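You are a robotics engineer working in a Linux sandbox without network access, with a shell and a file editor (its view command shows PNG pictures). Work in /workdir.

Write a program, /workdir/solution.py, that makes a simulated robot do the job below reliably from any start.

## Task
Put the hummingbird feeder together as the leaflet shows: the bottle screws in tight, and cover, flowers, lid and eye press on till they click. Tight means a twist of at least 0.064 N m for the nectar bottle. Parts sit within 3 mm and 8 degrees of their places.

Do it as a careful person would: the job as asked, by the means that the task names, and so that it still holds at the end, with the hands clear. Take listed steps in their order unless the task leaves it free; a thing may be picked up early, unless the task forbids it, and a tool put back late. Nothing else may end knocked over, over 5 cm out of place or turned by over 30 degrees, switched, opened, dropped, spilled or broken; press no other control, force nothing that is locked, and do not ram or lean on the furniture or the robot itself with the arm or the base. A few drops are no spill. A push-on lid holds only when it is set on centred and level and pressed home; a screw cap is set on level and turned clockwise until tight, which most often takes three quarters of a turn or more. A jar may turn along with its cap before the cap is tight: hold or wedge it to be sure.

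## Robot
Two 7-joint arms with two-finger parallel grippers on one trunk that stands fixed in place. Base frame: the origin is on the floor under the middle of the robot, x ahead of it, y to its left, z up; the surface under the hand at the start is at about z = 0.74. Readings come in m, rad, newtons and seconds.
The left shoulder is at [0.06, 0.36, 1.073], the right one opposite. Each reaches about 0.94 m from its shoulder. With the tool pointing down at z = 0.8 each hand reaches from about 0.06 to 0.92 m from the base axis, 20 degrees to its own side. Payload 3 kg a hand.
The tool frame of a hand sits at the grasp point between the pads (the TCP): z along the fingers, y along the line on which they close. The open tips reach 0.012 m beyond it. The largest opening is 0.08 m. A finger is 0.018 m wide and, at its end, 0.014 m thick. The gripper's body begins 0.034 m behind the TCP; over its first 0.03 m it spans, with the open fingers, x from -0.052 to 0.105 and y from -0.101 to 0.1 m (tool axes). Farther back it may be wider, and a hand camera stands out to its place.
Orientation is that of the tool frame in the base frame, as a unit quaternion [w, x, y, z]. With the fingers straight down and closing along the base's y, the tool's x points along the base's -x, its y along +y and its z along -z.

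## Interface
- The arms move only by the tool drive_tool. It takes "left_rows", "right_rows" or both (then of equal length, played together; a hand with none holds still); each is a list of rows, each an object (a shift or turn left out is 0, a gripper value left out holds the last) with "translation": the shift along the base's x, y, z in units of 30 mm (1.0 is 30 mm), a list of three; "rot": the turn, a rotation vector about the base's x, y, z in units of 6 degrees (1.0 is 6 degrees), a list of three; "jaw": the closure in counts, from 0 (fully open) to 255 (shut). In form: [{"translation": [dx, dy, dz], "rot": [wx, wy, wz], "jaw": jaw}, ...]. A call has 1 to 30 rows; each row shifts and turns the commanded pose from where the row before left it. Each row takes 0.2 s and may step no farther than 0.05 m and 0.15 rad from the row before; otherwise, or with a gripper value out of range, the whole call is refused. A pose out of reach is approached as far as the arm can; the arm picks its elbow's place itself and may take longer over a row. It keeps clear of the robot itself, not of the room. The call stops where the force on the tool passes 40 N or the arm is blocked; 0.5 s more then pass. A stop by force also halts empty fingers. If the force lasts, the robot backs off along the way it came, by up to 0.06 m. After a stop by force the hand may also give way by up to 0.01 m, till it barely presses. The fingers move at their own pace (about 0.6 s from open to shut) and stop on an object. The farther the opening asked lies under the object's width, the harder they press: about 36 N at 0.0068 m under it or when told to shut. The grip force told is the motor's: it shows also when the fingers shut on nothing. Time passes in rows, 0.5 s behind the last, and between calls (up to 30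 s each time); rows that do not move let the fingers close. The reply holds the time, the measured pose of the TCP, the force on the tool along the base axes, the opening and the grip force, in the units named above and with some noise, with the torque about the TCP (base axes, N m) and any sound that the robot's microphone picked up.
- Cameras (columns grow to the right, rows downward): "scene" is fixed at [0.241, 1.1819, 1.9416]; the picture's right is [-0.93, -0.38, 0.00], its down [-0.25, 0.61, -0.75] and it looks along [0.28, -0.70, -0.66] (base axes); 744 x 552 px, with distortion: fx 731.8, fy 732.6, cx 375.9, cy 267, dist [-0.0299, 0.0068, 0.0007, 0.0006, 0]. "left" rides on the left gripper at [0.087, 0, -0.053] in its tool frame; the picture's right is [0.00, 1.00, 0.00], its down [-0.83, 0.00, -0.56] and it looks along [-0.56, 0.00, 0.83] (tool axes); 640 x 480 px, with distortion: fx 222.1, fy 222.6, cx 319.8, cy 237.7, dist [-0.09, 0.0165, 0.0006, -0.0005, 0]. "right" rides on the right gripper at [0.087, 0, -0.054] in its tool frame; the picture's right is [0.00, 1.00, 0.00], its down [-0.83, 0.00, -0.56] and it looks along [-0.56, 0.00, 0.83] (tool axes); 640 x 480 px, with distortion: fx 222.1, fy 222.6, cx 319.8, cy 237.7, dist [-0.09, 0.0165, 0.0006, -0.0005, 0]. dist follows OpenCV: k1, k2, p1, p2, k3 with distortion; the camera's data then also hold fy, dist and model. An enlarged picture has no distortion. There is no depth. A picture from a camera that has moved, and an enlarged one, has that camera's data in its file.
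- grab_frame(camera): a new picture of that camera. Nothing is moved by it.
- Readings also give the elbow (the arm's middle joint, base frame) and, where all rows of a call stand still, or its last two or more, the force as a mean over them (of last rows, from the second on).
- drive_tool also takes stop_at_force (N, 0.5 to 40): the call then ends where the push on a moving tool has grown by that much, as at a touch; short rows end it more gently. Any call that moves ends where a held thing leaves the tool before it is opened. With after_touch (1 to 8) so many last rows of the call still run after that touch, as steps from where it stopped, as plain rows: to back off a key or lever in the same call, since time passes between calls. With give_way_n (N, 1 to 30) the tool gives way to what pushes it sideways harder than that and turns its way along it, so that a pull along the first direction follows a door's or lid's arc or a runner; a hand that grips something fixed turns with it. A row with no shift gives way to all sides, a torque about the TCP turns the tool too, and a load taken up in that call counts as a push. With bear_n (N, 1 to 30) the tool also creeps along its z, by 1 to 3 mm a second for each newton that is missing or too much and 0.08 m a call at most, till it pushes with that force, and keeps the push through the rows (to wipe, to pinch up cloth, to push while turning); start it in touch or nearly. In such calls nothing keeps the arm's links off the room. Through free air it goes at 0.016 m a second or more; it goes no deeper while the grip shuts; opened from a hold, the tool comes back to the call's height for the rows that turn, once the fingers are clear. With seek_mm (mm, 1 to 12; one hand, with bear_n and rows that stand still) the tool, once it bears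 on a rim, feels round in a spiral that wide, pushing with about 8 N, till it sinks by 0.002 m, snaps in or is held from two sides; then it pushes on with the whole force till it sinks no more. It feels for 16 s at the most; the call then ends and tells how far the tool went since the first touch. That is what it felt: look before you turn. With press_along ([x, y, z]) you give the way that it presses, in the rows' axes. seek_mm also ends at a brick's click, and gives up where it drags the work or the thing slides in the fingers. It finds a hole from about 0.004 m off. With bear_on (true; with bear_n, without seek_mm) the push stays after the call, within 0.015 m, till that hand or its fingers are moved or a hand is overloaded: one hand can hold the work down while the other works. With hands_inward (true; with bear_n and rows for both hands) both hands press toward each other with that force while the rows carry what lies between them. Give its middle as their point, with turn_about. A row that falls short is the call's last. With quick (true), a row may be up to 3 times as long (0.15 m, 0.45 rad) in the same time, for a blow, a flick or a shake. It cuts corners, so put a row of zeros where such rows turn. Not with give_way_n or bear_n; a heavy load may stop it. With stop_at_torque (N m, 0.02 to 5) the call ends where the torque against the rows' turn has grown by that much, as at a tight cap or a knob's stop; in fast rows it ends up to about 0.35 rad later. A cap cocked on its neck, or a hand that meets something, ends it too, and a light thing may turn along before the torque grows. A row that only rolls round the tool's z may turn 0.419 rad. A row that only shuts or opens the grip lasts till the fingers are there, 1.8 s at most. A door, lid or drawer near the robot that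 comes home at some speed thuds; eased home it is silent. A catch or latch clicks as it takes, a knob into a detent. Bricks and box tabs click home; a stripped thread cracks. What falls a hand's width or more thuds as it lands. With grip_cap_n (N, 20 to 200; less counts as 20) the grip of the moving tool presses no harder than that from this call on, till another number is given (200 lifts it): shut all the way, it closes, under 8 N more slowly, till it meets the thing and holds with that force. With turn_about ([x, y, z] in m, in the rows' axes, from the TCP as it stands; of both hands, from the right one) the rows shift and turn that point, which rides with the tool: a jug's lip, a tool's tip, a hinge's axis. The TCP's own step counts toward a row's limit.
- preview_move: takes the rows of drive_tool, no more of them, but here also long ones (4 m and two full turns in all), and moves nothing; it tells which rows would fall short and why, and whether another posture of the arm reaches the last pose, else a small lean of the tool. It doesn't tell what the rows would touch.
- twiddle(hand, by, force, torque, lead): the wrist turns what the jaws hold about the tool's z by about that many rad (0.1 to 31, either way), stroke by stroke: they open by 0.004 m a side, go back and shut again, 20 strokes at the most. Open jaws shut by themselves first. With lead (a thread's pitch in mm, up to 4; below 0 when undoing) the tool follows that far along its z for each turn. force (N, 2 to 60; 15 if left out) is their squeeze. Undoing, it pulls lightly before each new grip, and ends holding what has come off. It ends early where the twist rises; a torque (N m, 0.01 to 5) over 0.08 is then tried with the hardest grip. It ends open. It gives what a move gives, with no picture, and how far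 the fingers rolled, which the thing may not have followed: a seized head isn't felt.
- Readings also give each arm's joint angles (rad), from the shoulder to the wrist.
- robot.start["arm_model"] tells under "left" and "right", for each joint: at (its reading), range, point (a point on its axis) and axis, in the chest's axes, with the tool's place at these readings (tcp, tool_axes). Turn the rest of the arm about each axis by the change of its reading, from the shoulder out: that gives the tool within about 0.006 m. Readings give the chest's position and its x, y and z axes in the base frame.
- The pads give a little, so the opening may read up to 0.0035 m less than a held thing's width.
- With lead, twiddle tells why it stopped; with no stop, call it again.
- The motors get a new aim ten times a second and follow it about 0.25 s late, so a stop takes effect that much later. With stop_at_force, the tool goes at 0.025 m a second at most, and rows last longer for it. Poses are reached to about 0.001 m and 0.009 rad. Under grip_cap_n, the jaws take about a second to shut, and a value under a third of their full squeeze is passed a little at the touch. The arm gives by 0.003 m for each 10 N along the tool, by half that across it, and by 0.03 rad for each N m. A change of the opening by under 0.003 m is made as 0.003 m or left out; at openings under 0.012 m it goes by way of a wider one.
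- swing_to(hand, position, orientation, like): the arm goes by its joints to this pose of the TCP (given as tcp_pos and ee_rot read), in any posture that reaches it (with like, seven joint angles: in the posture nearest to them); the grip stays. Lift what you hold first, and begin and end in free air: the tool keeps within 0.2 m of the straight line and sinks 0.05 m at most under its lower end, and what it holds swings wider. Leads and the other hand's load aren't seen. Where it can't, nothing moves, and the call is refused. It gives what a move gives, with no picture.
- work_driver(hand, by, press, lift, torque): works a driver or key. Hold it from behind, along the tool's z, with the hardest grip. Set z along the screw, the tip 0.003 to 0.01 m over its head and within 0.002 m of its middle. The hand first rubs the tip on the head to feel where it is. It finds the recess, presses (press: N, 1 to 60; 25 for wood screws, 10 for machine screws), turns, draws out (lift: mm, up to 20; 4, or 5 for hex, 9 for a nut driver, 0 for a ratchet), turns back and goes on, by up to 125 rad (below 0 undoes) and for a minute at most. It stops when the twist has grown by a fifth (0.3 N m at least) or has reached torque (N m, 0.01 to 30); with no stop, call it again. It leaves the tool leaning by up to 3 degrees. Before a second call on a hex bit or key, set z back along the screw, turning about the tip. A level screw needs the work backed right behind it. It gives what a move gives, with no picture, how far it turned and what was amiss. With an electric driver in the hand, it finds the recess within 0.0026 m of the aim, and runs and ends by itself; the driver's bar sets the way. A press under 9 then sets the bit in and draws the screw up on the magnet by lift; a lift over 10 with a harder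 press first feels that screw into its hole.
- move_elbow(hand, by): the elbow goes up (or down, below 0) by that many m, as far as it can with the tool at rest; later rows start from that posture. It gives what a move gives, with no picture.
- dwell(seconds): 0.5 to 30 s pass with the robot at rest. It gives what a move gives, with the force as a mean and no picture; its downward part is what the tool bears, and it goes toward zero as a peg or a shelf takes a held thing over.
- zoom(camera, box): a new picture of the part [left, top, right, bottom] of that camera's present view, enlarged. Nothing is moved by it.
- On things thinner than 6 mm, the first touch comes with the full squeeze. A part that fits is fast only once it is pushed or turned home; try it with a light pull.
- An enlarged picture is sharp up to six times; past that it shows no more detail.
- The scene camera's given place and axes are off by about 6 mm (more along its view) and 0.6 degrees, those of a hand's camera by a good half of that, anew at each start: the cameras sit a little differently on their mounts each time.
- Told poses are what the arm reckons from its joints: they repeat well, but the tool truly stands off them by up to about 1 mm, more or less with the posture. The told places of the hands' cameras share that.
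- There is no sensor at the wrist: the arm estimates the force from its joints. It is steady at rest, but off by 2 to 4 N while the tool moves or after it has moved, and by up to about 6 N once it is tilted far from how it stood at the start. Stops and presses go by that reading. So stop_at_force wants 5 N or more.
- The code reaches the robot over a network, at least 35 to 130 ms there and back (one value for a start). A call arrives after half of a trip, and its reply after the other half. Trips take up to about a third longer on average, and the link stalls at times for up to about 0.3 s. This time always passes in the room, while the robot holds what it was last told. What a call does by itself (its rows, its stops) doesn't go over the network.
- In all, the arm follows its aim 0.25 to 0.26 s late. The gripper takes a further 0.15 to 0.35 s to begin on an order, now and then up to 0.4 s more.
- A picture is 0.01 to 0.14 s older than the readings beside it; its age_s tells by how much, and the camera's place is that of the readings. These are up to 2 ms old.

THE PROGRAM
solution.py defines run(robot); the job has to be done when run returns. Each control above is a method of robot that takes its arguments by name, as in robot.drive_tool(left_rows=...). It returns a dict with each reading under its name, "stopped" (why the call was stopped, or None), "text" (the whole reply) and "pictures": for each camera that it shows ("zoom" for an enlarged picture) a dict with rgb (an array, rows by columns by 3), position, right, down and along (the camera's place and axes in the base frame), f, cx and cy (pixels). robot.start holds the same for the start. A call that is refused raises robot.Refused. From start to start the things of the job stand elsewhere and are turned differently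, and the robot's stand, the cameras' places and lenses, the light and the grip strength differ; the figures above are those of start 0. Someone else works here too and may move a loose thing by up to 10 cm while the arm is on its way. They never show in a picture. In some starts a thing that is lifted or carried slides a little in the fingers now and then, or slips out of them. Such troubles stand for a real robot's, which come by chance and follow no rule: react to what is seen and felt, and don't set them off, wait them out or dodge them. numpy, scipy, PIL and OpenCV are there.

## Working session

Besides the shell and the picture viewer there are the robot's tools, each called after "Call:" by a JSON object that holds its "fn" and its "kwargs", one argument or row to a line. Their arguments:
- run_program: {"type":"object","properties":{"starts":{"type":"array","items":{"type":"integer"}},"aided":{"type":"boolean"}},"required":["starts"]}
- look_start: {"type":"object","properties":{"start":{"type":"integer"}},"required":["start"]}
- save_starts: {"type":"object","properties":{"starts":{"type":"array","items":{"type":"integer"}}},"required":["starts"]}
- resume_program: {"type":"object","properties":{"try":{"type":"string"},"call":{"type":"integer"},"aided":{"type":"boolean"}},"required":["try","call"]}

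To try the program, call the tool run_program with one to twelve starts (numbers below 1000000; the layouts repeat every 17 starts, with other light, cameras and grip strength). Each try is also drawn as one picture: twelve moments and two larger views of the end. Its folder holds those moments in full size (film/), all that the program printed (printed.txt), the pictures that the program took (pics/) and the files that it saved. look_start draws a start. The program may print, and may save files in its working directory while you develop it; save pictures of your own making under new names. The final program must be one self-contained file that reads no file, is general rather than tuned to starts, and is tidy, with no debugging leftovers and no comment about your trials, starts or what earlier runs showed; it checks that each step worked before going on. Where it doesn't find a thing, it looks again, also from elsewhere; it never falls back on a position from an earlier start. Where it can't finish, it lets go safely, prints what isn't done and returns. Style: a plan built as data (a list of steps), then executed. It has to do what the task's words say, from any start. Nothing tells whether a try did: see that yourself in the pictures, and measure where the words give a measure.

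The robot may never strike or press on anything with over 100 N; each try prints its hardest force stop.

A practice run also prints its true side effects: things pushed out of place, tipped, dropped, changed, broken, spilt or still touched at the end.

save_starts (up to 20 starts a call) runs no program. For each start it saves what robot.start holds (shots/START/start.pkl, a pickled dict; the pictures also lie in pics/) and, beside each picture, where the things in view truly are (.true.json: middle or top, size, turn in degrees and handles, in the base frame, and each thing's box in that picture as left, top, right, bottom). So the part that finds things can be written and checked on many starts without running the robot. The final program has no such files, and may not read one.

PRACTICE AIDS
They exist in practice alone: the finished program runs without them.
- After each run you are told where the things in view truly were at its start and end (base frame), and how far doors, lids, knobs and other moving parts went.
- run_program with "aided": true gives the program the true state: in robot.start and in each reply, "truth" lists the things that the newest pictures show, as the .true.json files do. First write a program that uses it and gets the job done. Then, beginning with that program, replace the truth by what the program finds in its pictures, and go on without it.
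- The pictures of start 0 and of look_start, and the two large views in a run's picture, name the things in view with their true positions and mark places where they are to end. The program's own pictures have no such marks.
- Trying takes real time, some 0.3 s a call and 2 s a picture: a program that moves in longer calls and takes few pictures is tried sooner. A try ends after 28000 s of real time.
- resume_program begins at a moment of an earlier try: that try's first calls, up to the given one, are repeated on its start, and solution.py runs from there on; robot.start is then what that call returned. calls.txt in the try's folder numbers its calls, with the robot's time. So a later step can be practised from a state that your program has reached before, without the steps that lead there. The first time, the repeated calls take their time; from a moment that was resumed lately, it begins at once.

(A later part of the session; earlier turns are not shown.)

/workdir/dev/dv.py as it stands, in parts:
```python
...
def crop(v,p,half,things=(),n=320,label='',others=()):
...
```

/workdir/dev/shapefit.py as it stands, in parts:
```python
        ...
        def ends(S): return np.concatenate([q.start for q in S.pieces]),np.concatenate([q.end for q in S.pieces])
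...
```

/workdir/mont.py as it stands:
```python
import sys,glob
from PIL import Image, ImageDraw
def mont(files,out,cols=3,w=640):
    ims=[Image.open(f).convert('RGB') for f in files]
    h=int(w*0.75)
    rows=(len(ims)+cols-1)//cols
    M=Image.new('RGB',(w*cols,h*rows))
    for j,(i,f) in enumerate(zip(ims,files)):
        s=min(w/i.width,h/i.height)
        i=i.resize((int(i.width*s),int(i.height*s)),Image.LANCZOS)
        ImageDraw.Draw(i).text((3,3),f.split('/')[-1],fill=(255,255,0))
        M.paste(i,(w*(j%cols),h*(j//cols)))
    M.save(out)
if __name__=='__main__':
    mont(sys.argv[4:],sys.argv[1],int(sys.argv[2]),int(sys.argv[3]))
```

Call:
{"fn": "run_program", "kwargs": {
  "starts": [125,126,127,128,129,130]
}}

```text
start 125: the program ran to its end; ended at 1020 s after 659 calls; force stops 0; side effects: none; picture: runs/054_start125/film.png
truly, at the start (base frame, m): feeder basin middle [0.825, 0.103, 0.754], turned 94.0 degrees; float valve middle [0.549, 0.096, 0.751], turned -175.0 degrees; feeder cover middle [0.844, 0.309, 0.757], turned -178.0 degrees; feeder flower middle [0.631, 0.035, 0.752], turned -147.0 degrees; feeder flower middle [0.68, -0.005, 0.752], turned -5.0 degrees; feeder flower middle [0.578, -0.13, 0.752], turned 106.0 degrees; feeder flower middle [0.591, 0.098, 0.752], turned 170.0 degrees; feeder flower middle [0.646, -0.291, 0.752], turned -21.0 degrees; nectar bottle middle [0.817, -0.27, 0.766], turned -5.0 degrees; bottle lid middle [0.716, 0.359, 0.751], turned 120.0 degrees; hanging eye middle [0.6, -0.025, 0.747], turned 131.0 degrees; parts board middle [0.67, -0.155, 0.751], turned -90.0 degrees; parts board middle [0.82, -0.125, 0.751], turned -90.0 degrees
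truly, at the end (base frame, m): feeder basin middle [0.588, 0.222, 0.754], turned -87.0 degrees; float valve middle [0.588, 0.223, 0.755], turned 150.0 degrees; feeder cover middle [0.588, 0.222, 0.777], turned 129.0 degrees; feeder flower middle [0.629, 0.211, 0.775], turned 146.0 degrees; feeder flower middle [0.611, 0.258, 0.775], turned -142.0 degrees; feeder flower middle [0.561, 0.256, 0.775], turned 147.0 degrees; feeder flower middle [0.59, 0.179, 0.775], turned 148.0 degrees; feeder flower middle [0.547, 0.207, 0.775], turned 1.0 degrees; nectar bottle middle [0.588, 0.222, 0.836], turned -58.0 degrees; bottle lid middle [0.588, 0.222, 0.898], turned 97.0 degrees; hanging eye middle [0.588, 0.222, 0.925], turned 54.0 degrees
done: stand the basin within reach
done: set the float valve into the basin's ring
setback: the cover slipped out of the fingers
done: press the cover onto the basin
done: press flower 1 into the cover
done: press flower 2 into the cover
setback: the flower slipped out of the fingers
done: press flower 3 into the cover
done: press flower 4 into the cover
done: press flower 5 into the cover
setback: the bottle slipped out of the fingers
setback: the bottle slipped out of the fingers
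done: screw the bottle in tight
done: press the lid onto the bottle
done: press the eye into the lid

start 126: the program ran to its end; ended at 1010 s after 733 calls; force stops 0; side effects: none; picture: runs/054_start126/film.png
truly, at the start (base frame, m): feeder basin middle [0.728, 0.246, 0.754], turned -2.0 degrees; float valve middle [0.636, 0.103, 0.751], turned 18.0 degrees; feeder cover middle [0.784, 0.429, 0.757], turned 17.0 degrees; feeder flower middle [0.744, -0.047, 0.752], turned -149.0 degrees; feeder flower middle [0.579, -0.141, 0.752], turned 21.0 degrees; feeder flower middle [0.657, -0.219, 0.75], turned 70.0 degrees; feeder flower middle [0.562, 0.032, 0.752], turned -52.0 degrees; feeder flower middle [0.586, 0.141, 0.752], turned 122.0 degrees; nectar bottle middle [0.802, -0.105, 0.766], turned 0.0 degrees; bottle lid middle [0.593, 0.479, 0.751], turned -23.0 degrees; hanging eye middle [0.83, 0.067, 0.747], turned 109.0 degrees; parts board middle [0.67, -0.055, 0.751], turned -90.0 degrees; parts board middle [0.82, -0.025, 0.751], turned -90.0 degrees
truly, at the end (base frame, m): feeder basin middle [0.73, 0.239, 0.754], turned -45.0 degrees; float valve middle [0.73, 0.238, 0.755], turned -13.0 degrees; feeder cover middle [0.73, 0.239, 0.777], turned -45.0 degrees; feeder flower middle [0.71, 0.2, 0.775], turned -100.0 degrees; feeder flower middle [0.687, 0.245, 0.775], turned -26.0 degrees; feeder flower middle [0.76, 0.208, 0.775], turned 117.0 degrees; feeder flower middle [0.723, 0.281, 0.775], turned -98.0 degrees; feeder flower middle [0.768, 0.258, 0.775], turned 45.0 degrees; nectar bottle middle [0.73, 0.239, 0.836], turned 38.0 degrees; bottle lid middle [0.73, 0.239, 0.898], turned -67.0 degrees; hanging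 eye middle [0.73, 0.239, 0.925], turned 169.0 degrees
done: stand the basin within reach
done: set the float valve into the basin's ring
done: press the cover onto the basin
done: press flower 1 into the cover
done: press flower 2 into the cover
done: press flower 3 into the cover
done: press flower 4 into the cover
done: press flower 5 into the cover
done: screw the bottle in tight
done: press the lid onto the bottle
setback: the hanging eye slipped out of the fingers
setback: the hanging eye does not go in
setback: the hanging eye does not go in
done: press the eye into the lid

start 127: the program ran to its end; ended at 846 s after 553 calls; force stops 0; side effects: none; picture: runs/054_start127/film.png
truly, at the start (base frame, m): feeder basin middle [0.818, -0.004, 0.754], turned -145.0 degrees; float valve middle [0.584, -0.015, 0.751], turned -136.0 degrees; feeder cover middle [0.827, 0.22, 0.757], turned -168.0 degrees; feeder flower middle [0.671, -0.433, 0.752], turned 105.0 degrees; feeder flower middle [0.562, -0.275, 0.752], turned -64.0 degrees; feeder flower middle [0.795, -0.439, 0.752], turned 24.0 degrees; feeder flower middle [0.771, -0.287, 0.752], turned -173.0 degrees; feeder flower middle [0.786, -0.37, 0.752], turned 168.0 degrees; nectar bottle middle [0.533, -0.116, 0.766], turned -103.0 degrees; bottle lid middle [0.627, 0.196, 0.751], turned -100.0 degrees; hanging eye middle [0.812, -0.316, 0.747], turned 81.0 degrees; parts board middle [0.685, -0.236, 0.751], turned -97.0 degrees; parts board middle [0.82, -0.225, 0.751], turned -90.0 degrees
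truly, at the end (base frame, m): feeder basin middle [0.68, 0.069, 0.754], turned 124.0 degrees; float valve middle [0.68, 0.069, 0.755], turned -171.0 degrees; feeder cover middle [0.68, 0.069, 0.777], turned -164.0 degrees; feeder flower middle [0.657, 0.105, 0.775], turned 142.0 degrees; feeder flower middle [0.721, 0.054, 0.775], turned -3.0 degrees; feeder flower middle [0.639, 0.058, 0.775], turned -3.0 degrees; feeder flower middle [0.679, 0.026, 0.775], turned -75.0 degrees; feeder flower middle [0.707, 0.103, 0.775], turned 138.0 degrees; nectar bottle middle [0.68, 0.069, 0.836], turned -137.0 degrees; bottle lid middle [0.68, 0.069, 0.898], turned -105.0 degrees; hanging eye middle [0.68, 0.069, 0.925], turned 26.0 degrees; parts board middle [0.685, -0.236, 0.751], turned -97.0 degrees; parts board middle [0.82, -0.225, 0.751], turned -90.0 degrees
done: stand the basin within reach
setback: the float valve is not where it was
done: set the float valve into the basin's ring
done: press the cover onto the basin
done: press flower 1 into the cover
done: press flower 2 into the cover
done: press flower 3 into the cover
done: press flower 4 into the cover
done: press flower 5 into the cover
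done: screw the bottle in tight
done: press the lid onto the bottle
done: press the eye into the lid

start 128: the program ran to its end; ended at 810 s after 545 calls; force stops 0; side effects: none; picture: runs/054_start128/film.png
truly, at the start (base frame, m): feeder basin middle [0.833, 0.069, 0.754], turned 163.0 degrees; float valve middle [0.667, 0.04, 0.751], turned 99.0 degrees; feeder cover middle [0.846, 0.3, 0.757], turned 144.0 degrees; feeder flower middle [0.553, -0.103, 0.752], turned -27.0 degrees; feeder flower middle [0.638, 0.229, 0.752], turned -114.0 degrees; feeder flower middle [0.569, 0.116, 0.752], turned 148.0 degrees; feeder flower middle [0.755, -0.254, 0.752], turned 44.0 degrees; feeder flower middle [0.652, 0.115, 0.752], turned -106.0 degrees; nectar bottle middle [0.563, -0.003, 0.766], turned 12.0 degrees; bottle lid middle [0.666, 0.296, 0.751], turned -96.0 degrees; hanging eye middle [0.572, -0.231, 0.747], turned 42.0 degrees; parts board middle [0.67, -0.155, 0.751], turned -90.0 degrees; parts board middle [0.82, -0.125, 0.751], turned -90.0 degrees
truly, at the end (base frame, m): feeder basin middle [0.727, 0.427, 0.754], turned 32.0 degrees; float valve middle [0.727, 0.427, 0.755], turned 18.0 degrees; feeder cover middle [0.727, 0.427, 0.777], turned 176.0 degrees; feeder flower middle [0.684, 0.43, 0.775], turned -94.0 degrees; feeder flower middle [0.76, 0.399, 0.775], turned -166.0 degrees; feeder flower middle [0.717, 0.468, 0.775], turned 123.0 degrees; feeder flower middle [0.711, 0.387, 0.775], turned 123.0 degrees; feeder flower middle [0.764, 0.45, 0.775], turned -166.0 degrees; nectar bottle middle [0.727, 0.427, 0.836], turned 55.0 degrees; bottle lid middle [0.727, 0.427, 0.898], turned -83.0 degrees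; hanging eye middle [0.727, 0.427, 0.925], turned -1.0 degrees
done: stand the basin within reach
done: set the float valve into the basin's ring
done: press the cover onto the basin
done: press flower 1 into the cover
done: press flower 2 into the cover
done: press flower 3 into the cover
done: press flower 4 into the cover
done: press flower 5 into the cover
done: screw the bottle in tight
done: press the lid onto the bottle
setback: the hanging eye slipped out of the fingers
done: press the eye into the lid

start 129: the program ran to its end; ended at 678 s after 464 calls; force stops 0; side effects: none; picture: runs/054_start129/film.png
truly, at the start (base frame, m): feeder basin middle [0.74, 0.058, 0.754], turned -116.0 degrees; float valve middle [0.618, 0.228, 0.751], turned -26.0 degrees; feeder cover middle [0.796, 0.295, 0.757], turned 72.0 degrees; feeder flower middle [0.55, -0.331, 0.752], turned 13.0 degrees; feeder flower middle [0.73, -0.376, 0.752], turned -101.0 degrees; feeder flower middle [0.608, -0.405, 0.752], turned 175.0 degrees; feeder flower middle [0.565, 0.1, 0.752], turned 112.0 degrees; feeder flower middle [0.563, -0.219, 0.752], turned 167.0 degrees; nectar bottle middle [0.84, -0.324, 0.766], turned -149.0 degrees; bottle lid middle [0.562, -0.044, 0.751], turned -120.0 degrees; hanging eye middle [0.609, -0.137, 0.747], turned -8.0 degrees; parts board middle [0.67, -0.24, 0.751], turned -95.0 degrees; parts board middle [0.82, -0.225, 0.751], turned -90.0 degrees
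truly, at the end (base frame, m): feeder basin middle [0.676, 0.032, 0.754], turned 167.0 degrees; float valve middle [0.676, 0.032, 0.755], turned -84.0 degrees; feeder cover middle [0.676, 0.032, 0.777], turned 23.0 degrees; feeder flower middle [0.634, 0.041, 0.775], turned -30.0 degrees; feeder flower middle [0.654, -0.005, 0.775], turned -103.0 degrees; feeder flower middle [0.704, -0.001, 0.775], turned -103.0 degrees; feeder flower middle [0.716, 0.049, 0.775], turned 42.0 degrees; feeder flower middle [0.672, 0.075, 0.775], turned 113.0 degrees; nectar bottle middle [0.676, 0.032, 0.836], turned -94.0 degrees; bottle lid middle [0.676, 0.032, 0.898], turned -97.0 degrees; hanging eye middle [0.676, 0.032, 0.925], turned -147.0 degrees; parts board middle [0.67, -0.24, 0.751], turned -95.0 degrees
done: stand the basin within reach
done: set the float valve into the basin's ring
done: press the cover onto the basin
done: press flower 1 into the cover
done: press flower 2 into the cover
done: press flower 3 into the cover
done: press flower 4 into the cover
done: press flower 5 into the cover
done: screw the bottle in tight
done: press the lid onto the bottle
done: press the eye into the lid

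start 130: the program ran to its end; ended at 828 s after 565 calls; force stops 0; side effects: none; picture: runs/054_start130/film.png
truly, at the start (base frame, m): feeder basin middle [0.772, 0.008, 0.754], turned 24.0 degrees; float valve middle [0.575, -0.156, 0.751], turned 57.0 degrees; feeder cover middle [0.79, 0.222, 0.757], turned 13.0 degrees; feeder flower middle [0.55, -0.246, 0.752], turned 153.0 degrees; feeder flower middle [0.571, 0.047, 0.752], turned -51.0 degrees; feeder flower middle [0.762, -0.282, 0.752], turned -152.0 degrees; feeder flower middle [0.669, -0.422, 0.752], turned 52.0 degrees; feeder flower middle [0.877, -0.331, 0.752], turned -94.0 degrees; nectar bottle middle [0.911, -0.215, 0.766], turned -96.0 degrees; bottle lid middle [0.586, 0.198, 0.751], turned -125.0 degrees; hanging eye middle [0.812, -0.362, 0.747], turned 106.0 degrees; parts board middle [0.677, -0.244, 0.751], turned -101.0 degrees; parts board middle [0.82, -0.225, 0.751], turned -90.0 degrees
truly, at the end (base frame, m): feeder basin middle [0.671, -0.032, 0.754], turned -54.0 degrees; float valve middle [0.671, -0.033, 0.755], turned 28.0 degrees; feeder cover middle [0.671, -0.032, 0.777], turned -55.0 degrees; feeder flower middle [0.672, 0.011, 0.775], turned 179.0 degrees; feeder flower middle [0.713, -0.019, 0.775], turned -108.0 degrees; feeder flower middle [0.696, -0.067, 0.775], turned 179.0 degrees; feeder flower middle [0.646, -0.067, 0.775], turned 36.0 degrees; feeder flower middle [0.631, -0.018, 0.775], turned 108.0 degrees; nectar bottle middle [0.671, -0.032, 0.836], turned 177.0 degrees; bottle lid middle [0.671, -0.032, 0.898], turned -162.0 degrees; hanging eye middle [0.671, -0.032, 0.925], turned -21.0 degrees; parts board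 middle [0.677, -0.244, 0.751], turned -101.0 degrees; parts board middle [0.82, -0.225, 0.751], turned -90.0 degrees
done: stand the basin within reach
done: set the float valve into the basin's ring
done: press the cover onto the basin
done: press flower 1 into the cover
done: press flower 2 into the cover
done: press flower 3 into the cover
done: press flower 4 into the cover
done: press flower 5 into the cover
done: screw the bottle in tight
done: press the lid onto the bottle
setback: the hanging eye slipped out of the fingers
done: press the eye into the lid
```

View /workdir/runs/054_start126/film.png

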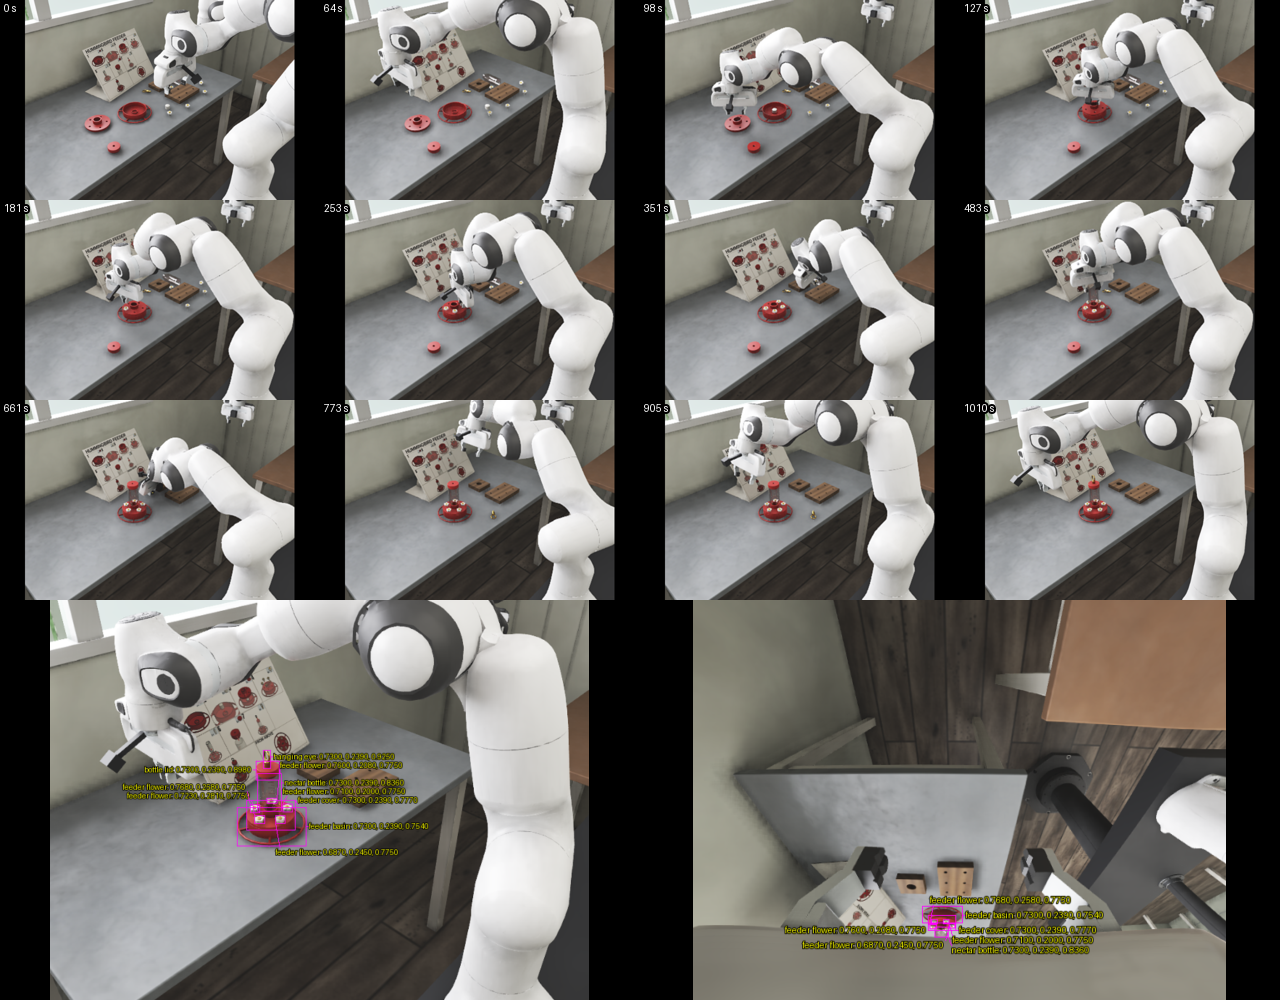

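View /workdir/runs/054_start125/film.png

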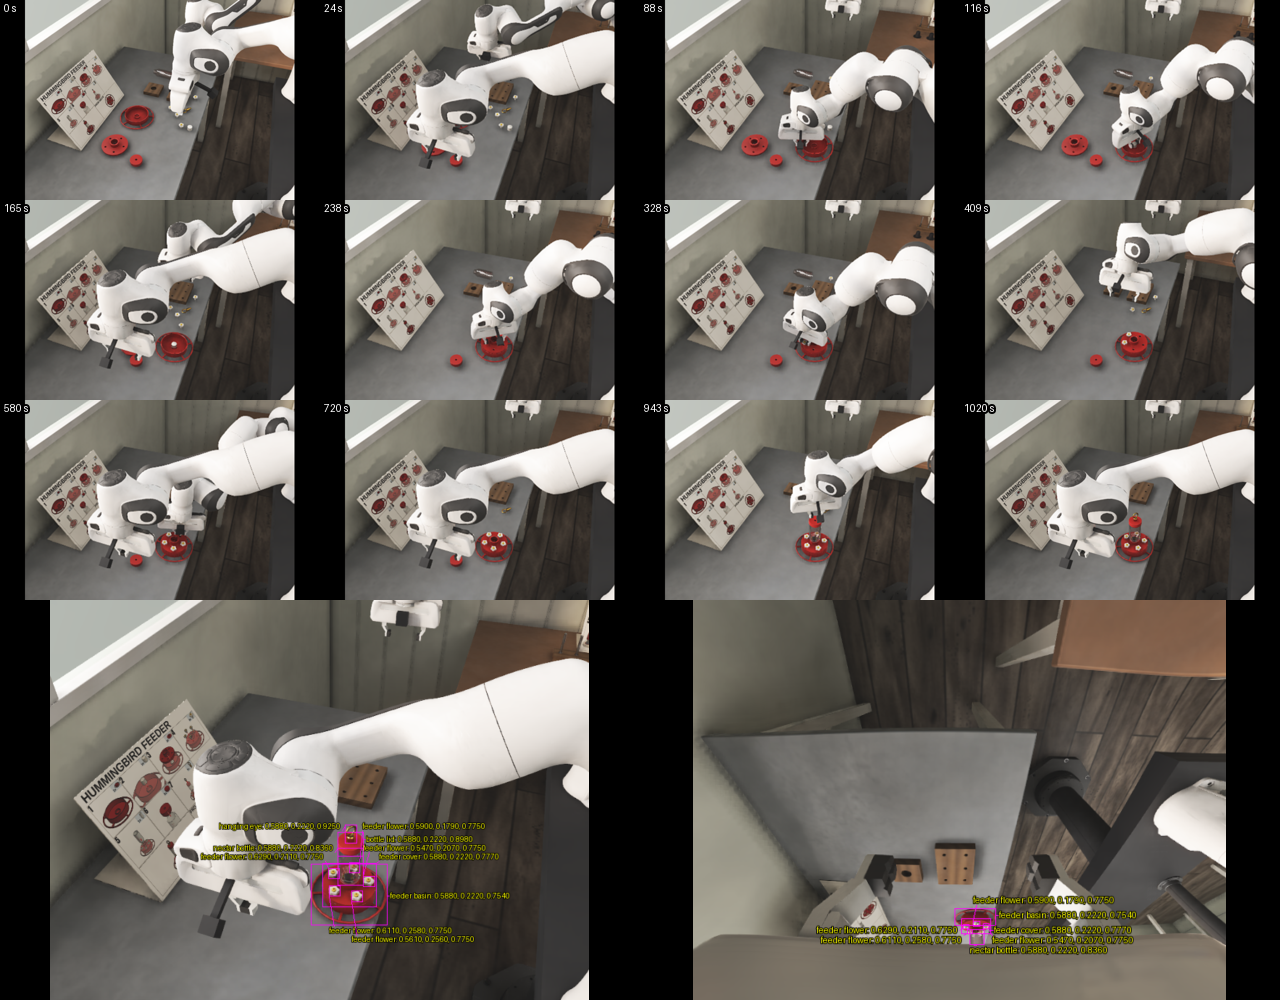

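```bash
cd /workdir; md5sum solution.py; ls runs | tail -8; ls runs/054_start126; sed -n '/^def run/,$p' solution.py | head -80
```

```text
cc6bfa39c1bda1346b963b43cf76b7ad  solution.py
053_start124
053_start134
054_start125
054_start126
054_start127
054_start128
054_start129
054_start130
calls.txt
film
film.png
pics
printed.txt
solution.py
def run(robot):
    job, done = Job(robot), 0
    while done < len(PLAN) and carry_out(job, PLAN[done]):
        print(f"done: {PLAN[done].title}")
        done += 1
    for step in PLAN[done:]:
        print(f"NOT done: {step.title}")
    try:
        if done < len(PLAN):
            job.let_go()
        job.arm.park(job.relief())
    except Setback as setback:
        print(f"the hand could not be drawn back: {setback}")
```

Call:
{"fn": "run_program", "kwargs": {
  "starts": [131,132,133,135,136,137]
}}

```text
start 131: the program ran to its end; ended at 778 s after 505 calls; force stops 0; side effects: none; picture: runs/055_start131/film.png
truly, at the start (base frame, m): feeder basin middle [0.838, 0.201, 0.754], turned 58.0 degrees; float valve middle [0.828, 0.405, 0.751], turned 21.0 degrees; feeder cover middle [0.632, 0.239, 0.757], turned 173.0 degrees; feeder flower middle [0.605, -0.041, 0.752], turned 27.0 degrees; feeder flower middle [0.685, 0.096, 0.752], turned -146.0 degrees; feeder flower middle [0.714, -0.194, 0.752], turned -167.0 degrees; feeder flower middle [0.614, 0.046, 0.752], turned -163.0 degrees; feeder flower middle [0.651, -0.18, 0.752], turned 146.0 degrees; nectar bottle middle [0.908, -0.184, 0.766], turned -13.0 degrees; bottle lid middle [0.692, 0.449, 0.751], turned -73.0 degrees; hanging eye middle [0.802, 0.057, 0.747], turned -163.0 degrees; parts board middle [0.72, -0.055, 0.751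], turned -90.0 degrees; parts board middle [0.87, -0.025, 0.751], turned -90.0 degrees
truly, at the end (base frame, m): feeder basin middle [0.655, -0.303, 0.754], turned -8.0 degrees; float valve middle [0.654, -0.303, 0.755], turned -37.0 degrees; feeder cover middle [0.655, -0.303, 0.777], turned -8.0 degrees; feeder flower middle [0.674, -0.265, 0.775], turned 10.0 degrees; feeder flower middle [0.617, -0.323, 0.775], turned 81.0 degrees; feeder flower middle [0.662, -0.346, 0.775], turned 82.0 degrees; feeder flower middle [0.624, -0.273, 0.775], turned 82.0 degrees; feeder flower middle [0.697, -0.309, 0.775], turned 82.0 degrees; nectar bottle middle [0.655, -0.303, 0.836], turned -134.0 degrees; bottle lid middle [0.655, -0.303, 0.898], turned 172.0 degrees; hanging eye middle [0.655, -0.303, 0.925], turned -48.0 degrees
done: stand the basin within reach
done: set the float valve into the basin's ring
done: press the cover onto the basin
done: press flower 1 into the cover
done: press flower 2 into the cover
done: press flower 3 into the cover
done: press flower 4 into the cover
done: press flower 5 into the cover
done: screw the bottle in tight
done: press the lid onto the bottle
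done: press the eye into the lid

start 132: the program ran to its end; ended at 708 s after 484 calls; force stops 0; side effects: none; picture: runs/055_start132/film.png
truly, at the start (base frame, m): feeder basin middle [0.738, 0.154, 0.754], turned -92.0 degrees; float valve middle [0.599, 0.175, 0.751], turned 174.0 degrees; feeder cover middle [0.72, 0.339, 0.757], turned -172.0 degrees; feeder flower middle [0.821, -0.168, 0.752], turned -165.0 degrees; feeder flower middle [0.58, 0.095, 0.752], turned 117.0 degrees; feeder flower middle [0.774, 0.02, 0.752], turned -27.0 degrees; feeder flower middle [0.625, 0.028, 0.752], turned 2.0 degrees; feeder flower middle [0.568, -0.024, 0.752], turned -145.0 degrees; nectar bottle middle [0.885, 0.103, 0.766], turned -105.0 degrees; bottle lid middle [0.739, 0.486, 0.751], turned 88.0 degrees; hanging eye middle [0.724, 0.012, 0.747], turned -57.0 degrees; parts board middle [0.67, -0.105, 0.751], turned -90.0 degrees
truly, at the end (base frame, m): feeder basin middle [0.739, 0.154, 0.754], turned -136.0 degrees; float valve middle [0.739, 0.154, 0.755], turned 128.0 degrees; feeder cover middle [0.739, 0.154, 0.777], turned 152.0 degrees; feeder flower middle [0.758, 0.115, 0.775], turned 98.0 degrees; feeder flower middle [0.746, 0.196, 0.775], turned 99.0 degrees; feeder flower middle [0.782, 0.16, 0.775], turned 27.0 degrees; feeder flower middle [0.701, 0.174, 0.775], turned 27.0 degrees; feeder flower middle [0.708, 0.124, 0.775], turned 170.0 degrees; nectar bottle middle [0.739, 0.154, 0.836], turned 28.0 degrees; bottle lid middle [0.739, 0.154, 0.898], turned 68.0 degrees; hanging eye middle [0.739, 0.154, 0.925], turned -171.0 degrees
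done: stand the basin within reach
done: set the float valve into the basin's ring
done: press the cover onto the basin
done: press flower 1 into the cover
done: press flower 2 into the cover
done: press flower 3 into the cover
done: press flower 4 into the cover
done: press flower 5 into the cover
done: screw the bottle in tight
done: press the lid onto the bottle
done: press the eye into the lid

start 133: the program ran to its end; ended at 680 s after 457 calls; force stops 0; side effects: none; picture: runs/055_start133/film.png
truly, at the start (base frame, m): feeder basin middle [0.687, -0.024, 0.754], turned 8.0 degrees; float valve middle [0.771, 0.19, 0.751], turned 117.0 degrees; feeder cover middle [0.788, 0.311, 0.757], turned 114.0 degrees; feeder flower middle [0.565, -0.408, 0.752], turned -100.0 degrees; feeder flower middle [0.707, -0.393, 0.752], turned 14.0 degrees; feeder flower middle [0.593, 0.112, 0.752], turned -8.0 degrees; feeder flower middle [0.587, -0.205, 0.752], turned 32.0 degrees; feeder flower middle [0.55, -0.128, 0.752], turned -119.0 degrees; nectar bottle middle [0.86, -0.034, 0.766], turned -1.0 degrees; bottle lid middle [0.653, 0.288, 0.751], turned 57.0 degrees; hanging eye middle [0.773, -0.35, 0.747], turned 150.0 degrees; parts board middle [0.67, -0.255, 0.751], turned -90.0 degrees; parts board middle [0.82, -0.225, 0.751], turned -90.0 degrees
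truly, at the end (base frame, m): feeder basin middle [0.657, -0.031, 0.754], turned -50.0 degrees; float valve middle [0.657, -0.03, 0.755], turned 44.0 degrees; feeder cover middle [0.657, -0.031, 0.777], turned 22.0 degrees; feeder flower middle [0.685, -0.063, 0.775], turned -176.0 degrees; feeder flower middle [0.635, -0.067, 0.775], turned 42.0 degrees; feeder flower middle [0.697, -0.014, 0.775], turned -32.0 degrees; feeder flower middle [0.616, -0.02, 0.775], turned 41.0 degrees; feeder flower middle [0.654, 0.012, 0.775], turned -175.0 degrees; nectar bottle middle [0.657, -0.031, 0.836], turned -105.0 degrees; bottle lid middle [0.657, -0.031, 0.898], turned 42.0 degrees; hanging eye middle [0.657, -0.031, 0.925], turned -139.0 degrees; parts board middle [0.67, -0.255, 0.751], turned -90.0 degrees; parts board middle [0.82, -0.225, 0.751], turned -90.0 degrees
done: stand the basin within reach
done: set the float valve into the basin's ring
done: press the cover onto the basin
done: press flower 1 into the cover
done: press flower 2 into the cover
done: press flower 3 into the cover
done: press flower 4 into the cover
done: press flower 5 into the cover
done: screw the bottle in tight
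done: press the lid onto the bottle
done: press the eye into the lid

start 135: the program ran to its end; ended at 754 s after 502 calls; force stops 0; side effects: none; picture: runs/055_start135/film.png
truly, at the start (base frame, m): feeder basin middle [0.666, 0.067, 0.754], turned -4.0 degrees; float valve middle [0.834, -0.001, 0.751], turned 158.0 degrees; feeder cover middle [0.781, 0.273, 0.757], turned 122.0 degrees; feeder flower middle [0.567, -0.059, 0.752], turned -36.0 degrees; feeder flower middle [0.546, -0.182, 0.75], turned -40.0 degrees; feeder flower middle [0.745, -0.158, 0.752], turned -168.0 degrees; feeder flower middle [0.555, -0.123, 0.752], turned -82.0 degrees; feeder flower middle [0.741, -0.285, 0.752], turned 170.0 degrees; nectar bottle middle [0.841, 0.085, 0.766], turned 160.0 degrees; bottle lid middle [0.643, 0.316, 0.751], turned 63.0 degrees; hanging eye middle [0.8, -0.209, 0.747], turned 96.0 degrees; parts board middle [0.67, -0.155, 0.751], turned -90.0 degrees; parts board middle [0.82, -0.125, 0.751], turned -90.0 degrees
truly, at the end (base frame, m): feeder basin middle [0.667, 0.065, 0.754], turned -46.0 degrees; float valve middle [0.666, 0.064, 0.755], turned 49.0 degrees; feeder cover middle [0.667, 0.065, 0.777], turned 98.0 degrees; feeder flower middle [0.705, 0.084, 0.775], turned -98.0 degrees; feeder flower middle [0.647, 0.027, 0.775], turned 44.0 degrees; feeder flower middle [0.624, 0.072, 0.775], turned -171.0 degrees; feeder flower middle [0.661, 0.107, 0.775], turned -99.0 degrees; feeder flower middle [0.697, 0.034, 0.775], turned 115.0 degrees; nectar bottle middle [0.667, 0.065, 0.836], turned -160.0 degrees; bottle lid middle [0.667, 0.065, 0.898], turned 35.0 degrees; hanging eye middle [0.667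, 0.065, 0.925], turned -133.0 degrees
done: stand the basin within reach
done: set the float valve into the basin's ring
setback: the cover is not where it was
done: press the cover onto the basin
done: press flower 1 into the cover
done: press flower 2 into the cover
done: press flower 3 into the cover
done: press flower 4 into the cover
done: press flower 5 into the cover
done: screw the bottle in tight
done: press the lid onto the bottle
done: press the eye into the lid

start 136: the program ran to its end; ended at 719 s after 492 calls; force stops 0; side effects: none; picture: runs/055_start136/film.png
truly, at the start (base frame, m): feeder basin middle [0.74, 0.09, 0.754], turned -90.0 degrees; float valve middle [0.874, 0.33, 0.751], turned -119.0 degrees; feeder cover middle [0.736, 0.262, 0.757], turned -174.0 degrees; feeder flower middle [0.546, -0.083, 0.752], turned 72.0 degrees; feeder flower middle [0.769, -0.175, 0.752], turned 87.0 degrees; feeder flower middle [0.617, 0.002, 0.752], turned 42.0 degrees; feeder flower middle [0.869, -0.028, 0.752], turned 28.0 degrees; feeder flower middle [0.802, -0.207, 0.752], turned 61.0 degrees; nectar bottle middle [0.758, -0.346, 0.766], turned -48.0 degrees; bottle lid middle [0.57, 0.353, 0.751], turned 38.0 degrees; hanging eye middle [0.681, -0.05, 0.747], turned -111.0 degrees; parts board middle [0.651, -0.146, 0.751], turned -100.0 degrees; parts board middle [0.82, -0.125, 0.751], turned -90.0 degrees
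truly, at the end (base frame, m): feeder basin middle [0.589, 0.123, 0.754], turned -167.0 degrees; float valve middle [0.589, 0.124, 0.755], turned -68.0 degrees; feeder cover middle [0.589, 0.123, 0.777], turned 120.0 degrees; feeder flower middle [0.618, 0.155, 0.775], turned 66.0 degrees; feeder flower middle [0.585, 0.08, 0.775], turned -78.0 degrees; feeder flower middle [0.628, 0.106, 0.775], turned -6.0 degrees; feeder flower middle [0.567, 0.16, 0.775], turned -78.0 degrees; feeder flower middle [0.547, 0.114, 0.775], turned 63.0 degrees; nectar bottle middle [0.589, 0.123, 0.836], turned -105.0 degrees; bottle lid middle [0.589, 0.123, 0.898], turned -29.0 degrees; hanging eye middle [0.589, 0.123, 0.925], turned 43.0 degrees
done: stand the basin within reach
done: set the float valve into the basin's ring
done: press the cover onto the basin
done: press flower 1 into the cover
done: press flower 2 into the cover
done: press flower 3 into the cover
done: press flower 4 into the cover
done: press flower 5 into the cover
done: screw the bottle in tight
done: press the lid onto the bottle
done: press the eye into the lid

start 137: the program ran to its end; ended at 686 s after 470 calls; force stops 0; side effects: none; picture: runs/055_start137/film.png
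truly, at the start (base frame, m): feeder basin middle [0.767, -0.004, 0.754], turned -89.0 degrees; float valve middle [0.608, 0.242, 0.751], turned -70.0 degrees; feeder cover middle [0.774, 0.233, 0.757], turned -5.0 degrees; feeder flower middle [0.757, -0.241, 0.752], turned -13.0 degrees; feeder flower middle [0.633, -0.025, 0.752], turned 101.0 degrees; feeder flower middle [0.626, -0.432, 0.75], turned 173.0 degrees; feeder flower middle [0.828, 0.128, 0.752], turned 137.0 degrees; feeder flower middle [0.555, -0.046, 0.752], turned 129.0 degrees; nectar bottle middle [0.855, -0.079, 0.766], turned 100.0 degrees; bottle lid middle [0.578, 0.093, 0.751], turned -34.0 degrees; hanging eye middle [0.859, -0.314, 0.747], turned -70.0 degrees; parts board middle [0.632, -0.278, 0.751], turned -91.0 degrees; parts board middle [0.893, -0.216, 0.751], turned -79.0 degrees
truly, at the end (base frame, m): feeder basin middle [0.702, 0.073, 0.754], turned -139.0 degrees; float valve middle [0.701, 0.073, 0.755], turned -125.0 degrees; feeder cover middle [0.702, 0.073, 0.777], turned -67.0 degrees; feeder flower middle [0.669, 0.044, 0.775], turned -49.0 degrees; feeder flower middle [0.711, 0.114, 0.775], turned 96.0 degrees; feeder flower middle [0.719, 0.033, 0.775], turned 25.0 degrees; feeder flower middle [0.744, 0.076, 0.775], turned 26.0 degrees; feeder flower middle [0.665, 0.095, 0.775], turned 22.0 degrees; nectar bottle middle [0.702, 0.073, 0.836], turned 86.0 degrees; bottle lid middle [0.702, 0.073, 0.898], turned -66.0 degrees; hanging eye middle [0.702, 0.073, 0.925], turned 34.0 degrees; parts board middle [0.632, -0.278, 0.751], turned -91.0 degrees
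done: stand the basin within reach
done: set the float valve into the basin's ring
done: press the cover onto the basin
done: press flower 1 into the cover
done: press flower 2 into the cover
done: press flower 3 into the cover
done: press flower 4 into the cover
done: press flower 5 into the cover
done: screw the bottle in tight
done: press the lid onto the bottle
done: press the eye into the lid
```

```bash
cd /workdir; sed -n '/^def carry_out/,/^def run/p' solution.py; awk '{print substr($0,1,170)}' runs/054_start126/calls.txt | sed -n '520,735p' | grep -v grab_frame | head -170
```

```text
def carry_out(job, step):
    """Try a step until it has worked, looking at the table anew after each setback."""
    job.sounds.clear()
    for attempt in range(ATTEMPTS):
        try:
            if attempt:
                job.let_go()
            if attempt or not job.things:
                job.survey(step)
            for action in step.actions:
                action(job, step)
            return True
        except (Setback, ValueError, LookupError, cv2.error) as setback:
            print(f"setback: {setback}")
    return False


def run(robot):
520 738.0 s drive_tool
521 738.8 s drive_tool
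522 739.6 s drive_tool
523 740.4 s drive_tool
524 741.6 s drive_tool
525 742.3 s drive_tool
526 749.0 s drive_tool
527 751.4 s drive_tool
528 753.2 s drive_tool
529 754.4 s drive_tool
530 755.6 s drive_tool
531 756.4 s drive_tool
532 758.0 s drive_tool
533 758.8 s drive_tool
534 760.0 s drive_tool
535 760.8 s drive_tool
536 767.3 s drive_tool
537 771.2 s drive_tool
538 772.3 s dwell
539 772.4 s zoom
540 772.5 s zoom
541 772.6 s zoom
542 774.8 s drive_tool
543 775.9 s dwell
544 776.0 s zoom
545 776.1 s zoom
546 776.2 s zoom
547 778.4 s drive_tool
548 779.5 s dwell
549 779.6 s zoom
550 779.8 s zoom
551 779.9 s zoom
552 781.5 s drive_tool
553 785.9 s drive_tool
554 787.0 s dwell
555 787.0 s zoom
556 787.2 s zoom
557 787.3 s zoom
558 789.3 s drive_tool
559 790.4 s dwell
560 790.5 s zoom
561 790.6 s zoom
562 790.8 s zoom
563 793.0 s drive_tool
564 794.1 s dwell
565 794.2 s zoom
566 794.2 s zoom
567 794.3 s zoom
568 799.0 s drive_tool
569 802.0 s drive_tool
570 803.1 s dwell
571 803.2 s zoom
572 803.3 s zoom
573 809.6 s drive_tool
574 809.7 s preview_move
575 815.5 s drive_tool
576 815.6 s zoom
577 817.4 s drive_tool
578 818.2 s drive_tool
579 819.0 s drive_tool
580 820.8 s drive_tool
581 821.6 s drive_tool
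582 822.8 s drive_tool
583 829.4 s drive_tool
584 831.4 s drive_tool
585 831.5 s zoom
586 831.9 s zoom
587 833.5 s drive_tool
588 834.3 s drive_tool
589 835.1 s drive_tool
590 835.9 s drive_tool
591 837.1 s drive_tool
592 837.9 s drive_tool
593 838.9 s drive_tool
594 839.0 s zoom
595 839.5 s zoom
596 841.1 s drive_tool
597 841.9 s drive_tool
598 842.7 s drive_tool
599 843.5 s drive_tool
600 844.7 s drive_tool
601 845.7 s drive_tool
602 845.8 s zoom
603 846.2 s zoom
604 847.8 s drive_tool
605 848.6 s drive_tool
606 849.4 s drive_tool
607 850.2 s drive_tool
608 851.4 s drive_tool
609 852.2 s drive_tool
610 853.2 s drive_tool
611 853.3 s zoom
612 853.8 s zoom
613 855.4 s drive_tool
614 856.1 s drive_tool
615 856.9 s drive_tool
616 857.7 s drive_tool
617 858.9 s drive_tool
618 859.7 s drive_tool
619 860.5 s drive_tool
620 861.5 s drive_tool
621 861.6 s zoom
622 862.1 s zoom
623 863.7 s drive_tool
624 864.5 s drive_tool
625 865.3 s drive_tool
626 866.0 s drive_tool
627 867.2 s drive_tool
628 868.0 s drive_tool
629 874.8 s drive_tool
630 877.0 s drive_tool
631 878.8 s drive_tool
632 879.9 s drive_tool
633 881.0 s drive_tool
634 881.9 s drive_tool
635 883.5 s drive_tool
636 884.2 s drive_tool
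637 885.4 s drive_tool
638 886.2 s drive_tool
639 892.2 s drive_tool
640 896.8 s drive_tool
641 897.9 s dwell
642 898.0 s zoom
643 898.1 s zoom
644 898.2 s zoom
645 900.4 s drive_tool
646 901.5 s dwell
647 901.6 s zoom
648 901.7 s zoom
649 901.9 s zoom
650 903.9 s drive_tool
651 905.0 s dwell
652 905.1 s zoom
653 905.2 s zoom
654 905.3 s zoom
655 907.1 s drive_tool
656 911.3 s drive_tool
657 912.4 s dwell
658 912.5 s zoom
659 912.6 s zoom
660 912.7 s zoom
661 915.1 s drive_tool
662 916.2 s dwell
663 916.3 s zoom
664 916.4 s zoom
665 916.5 s zoom
666 918.5 s drive_tool
667 919.6 s dwell
668 919.7 s zoom
669 919.8 s zoom
670 919.9 s zoom
671 924.4 s drive_tool
672 927.6 s drive_tool
673 928.7 s dwell
674 928.8 s zoom
675 928.9 s zoom
676 935.7 s drive_tool
677 935.8 s preview_move
678 941.8 s drive_tool
679 941.9 s zoom
680 943.8 s drive_tool
681 944.8 s drive_tool
682 945.9 s drive_tool
683 946.6 s drive_tool
684 947.5 s drive_tool
685 949.2 s drive_tool
686 950.4 s drive_tool
687 957.2 s drive_tool
688 959.6 s drive_tool
689 959.7 s zoom
```

```bash
cd /workdir; md5sum solution.py runs/055_start137/solution.py runs/054_start125/solution.py; ls runs/055_start131/film; ls runs/054_start126/pics | grep -v json | tail -70 | tr '\n' ' '; echo; grep -h setback runs/05[45]_start*/printed.txt | sort | uniq -c; grep -c "NOT done" runs/05[45]_start*/printed.txt
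python - <<'E'
from PIL import Image, ImageDraw
import glob
runs=sorted(glob.glob('/workdir/runs/05[45]_start*'))
sheet=Image.new('RGB',(4*480,3*356))
for i,r in enumerate(runs):
    im=Image.open(r+'/film.png').convert('RGB').crop((50,600,589,1000)).resize((480,356))
    ImageDraw.Draw(im).text((4,4),r[-3:],fill=(255,0,0))
    sheet.paste(im,(i%4*480,i//4*356))
sheet.save('/tmp/ends.png')
E
```

```text
cc6bfa39c1bda1346b963b43cf76b7ad  solution.py
cc6bfa39c1bda1346b963b43cf76b7ad  runs/055_start137/solution.py
cc6bfa39c1bda1346b963b43cf76b7ad  runs/054_start125/solution.py
00_0s.png
01_23s.png
02_84s.png
03_120s.png
04_162s.png
05_202s.png
06_268s.png
07_330s.png
08_411s.png
09_509s.png
10_664s.png
11_778s.png
530_zoom.png 538_zoom.png 539_zoom.png 547_zoom.png 548_zoom.png 556_zoom.png 557_zoom.png 566_zoom.png 567_zoom.png 587_zoom.png 588_zoom.png 589_zoom.png 593_zoom.png 594_zoom.png 595_zoom.png 598_zoom.png 599_zoom.png 600_zoom.png 604_zoom.png 605_zoom.png 606_zoom.png 609_zoom.png 610_zoom.png 611_zoom.png 614_zoom.png 615_zoom.png 616_zoom.png 620_zoom.png 621_zoom.png 626_zoom.png 635_zoom.png 636_zoom.png 644_zoom.png 645_zoom.png 652_zoom.png 653_zoom.png 661_zoom.png 662_zoom.png 672_zoom.png 673_zoom.png 693_zoom.png 694_zoom.png 695_zoom.png 698_zoom.png 699_zoom.png 700_zoom.png 704_zoom.png 705_zoom.png 706_zoom.png 710_zoom.png 711_zoom.png 712_zoom.png 715_zoom.png 716_zoom.png 717_zoom.png 720_zoom.png 721_zoom.png 722_zoom.png 726_zoom.png 727_zoom.png 731_zoom.png 742_zoom.png 743_zoom.png 750_zoom.png 751_zoom.png 759_zoom.png 760_zoom.png 772_zoom.png 784_zoom.png 785_zoom.png 
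      2 setback: the bottle slipped out of the fingers
      1 setback: the cover is not where it was
      1 setback: the cover slipped out of the fingers
      1 setback: the float valve is not where it was
      1 setback: the flower slipped out of the fingers
      2 setback: the hanging eye does not go in
      3 setback: the hanging eye slipped out of the fingers
runs/054_start125/printed.txt:0
runs/054_start126/printed.txt:0
runs/054_start127/printed.txt:0
runs/054_start128/printed.txt:0
runs/054_start129/printed.txt:0
runs/054_start130/printed.txt:0
runs/055_start131/printed.txt:0
runs/055_start132/printed.txt:0
runs/055_start133/printed.txt:0
runs/055_start135/printed.txt:0
runs/055_start136/printed.txt:0
runs/055_start137/printed.txt:0
```

View /tmp/ends.png

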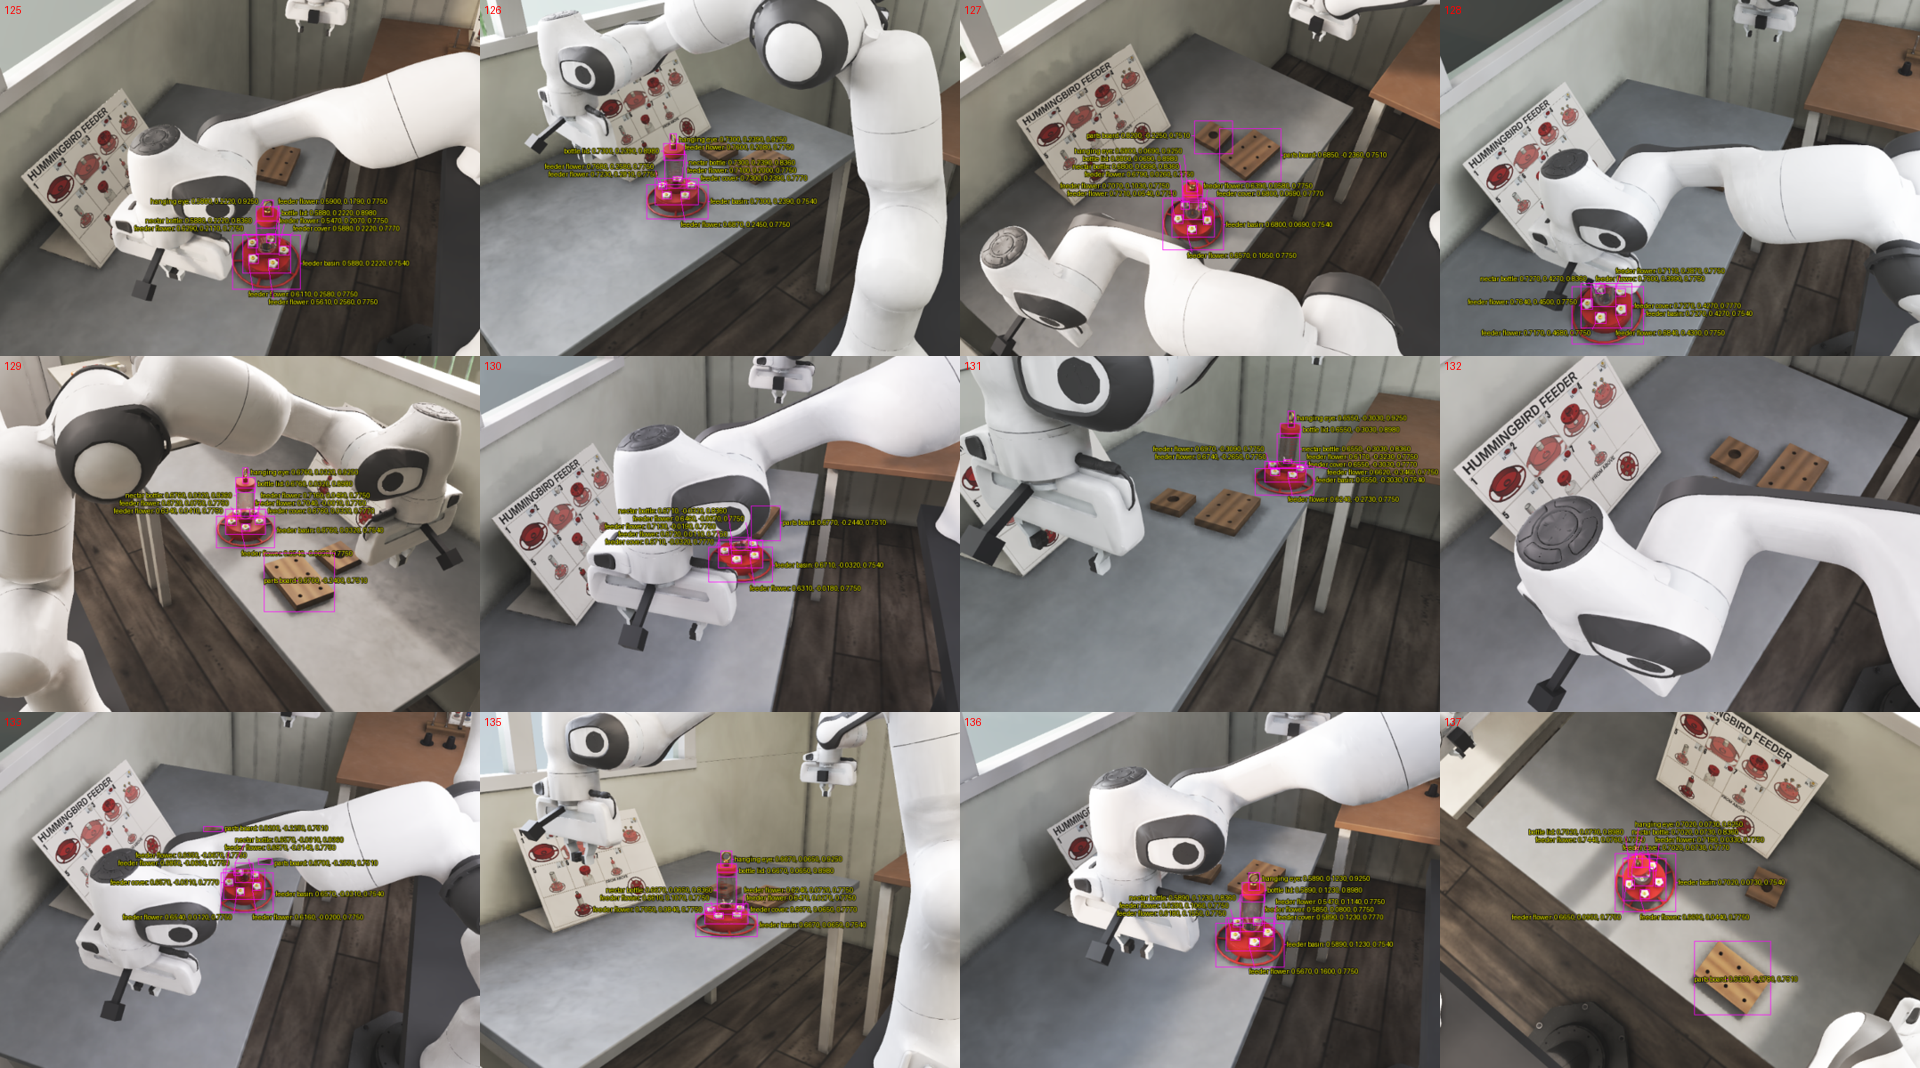

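```bash
cd /workdir; f=""; for r in 054_start128 054_start130 055_start132 055_start133; do f="$f runs/$r/pics/$(ls runs/$r/pics | grep png | sort -n | tail -1)"; done; p=runs/054_start126/pics; python mont.py /tmp/a.png 4 420 $f $p/530_zoom.png $p/538_zoom.png $p/566_zoom.png $p/567_zoom.png $p/635_zoom.png $p/636_zoom.png $p/672_zoom.png $p/673_zoom.png $p/742_zoom.png $p/743_zoom.png $p/759_zoom.png $p/785_zoom.png; echo $f; grep -n "^ATTEMPTS" solution.py
```

```text
runs/054_start128/pics/592_zoom.png runs/054_start130/pics/614_zoom.png runs/055_start132/pics/528_zoom.png runs/055_start133/pics/499_zoom.png
2119:ATTEMPTS = 6
```

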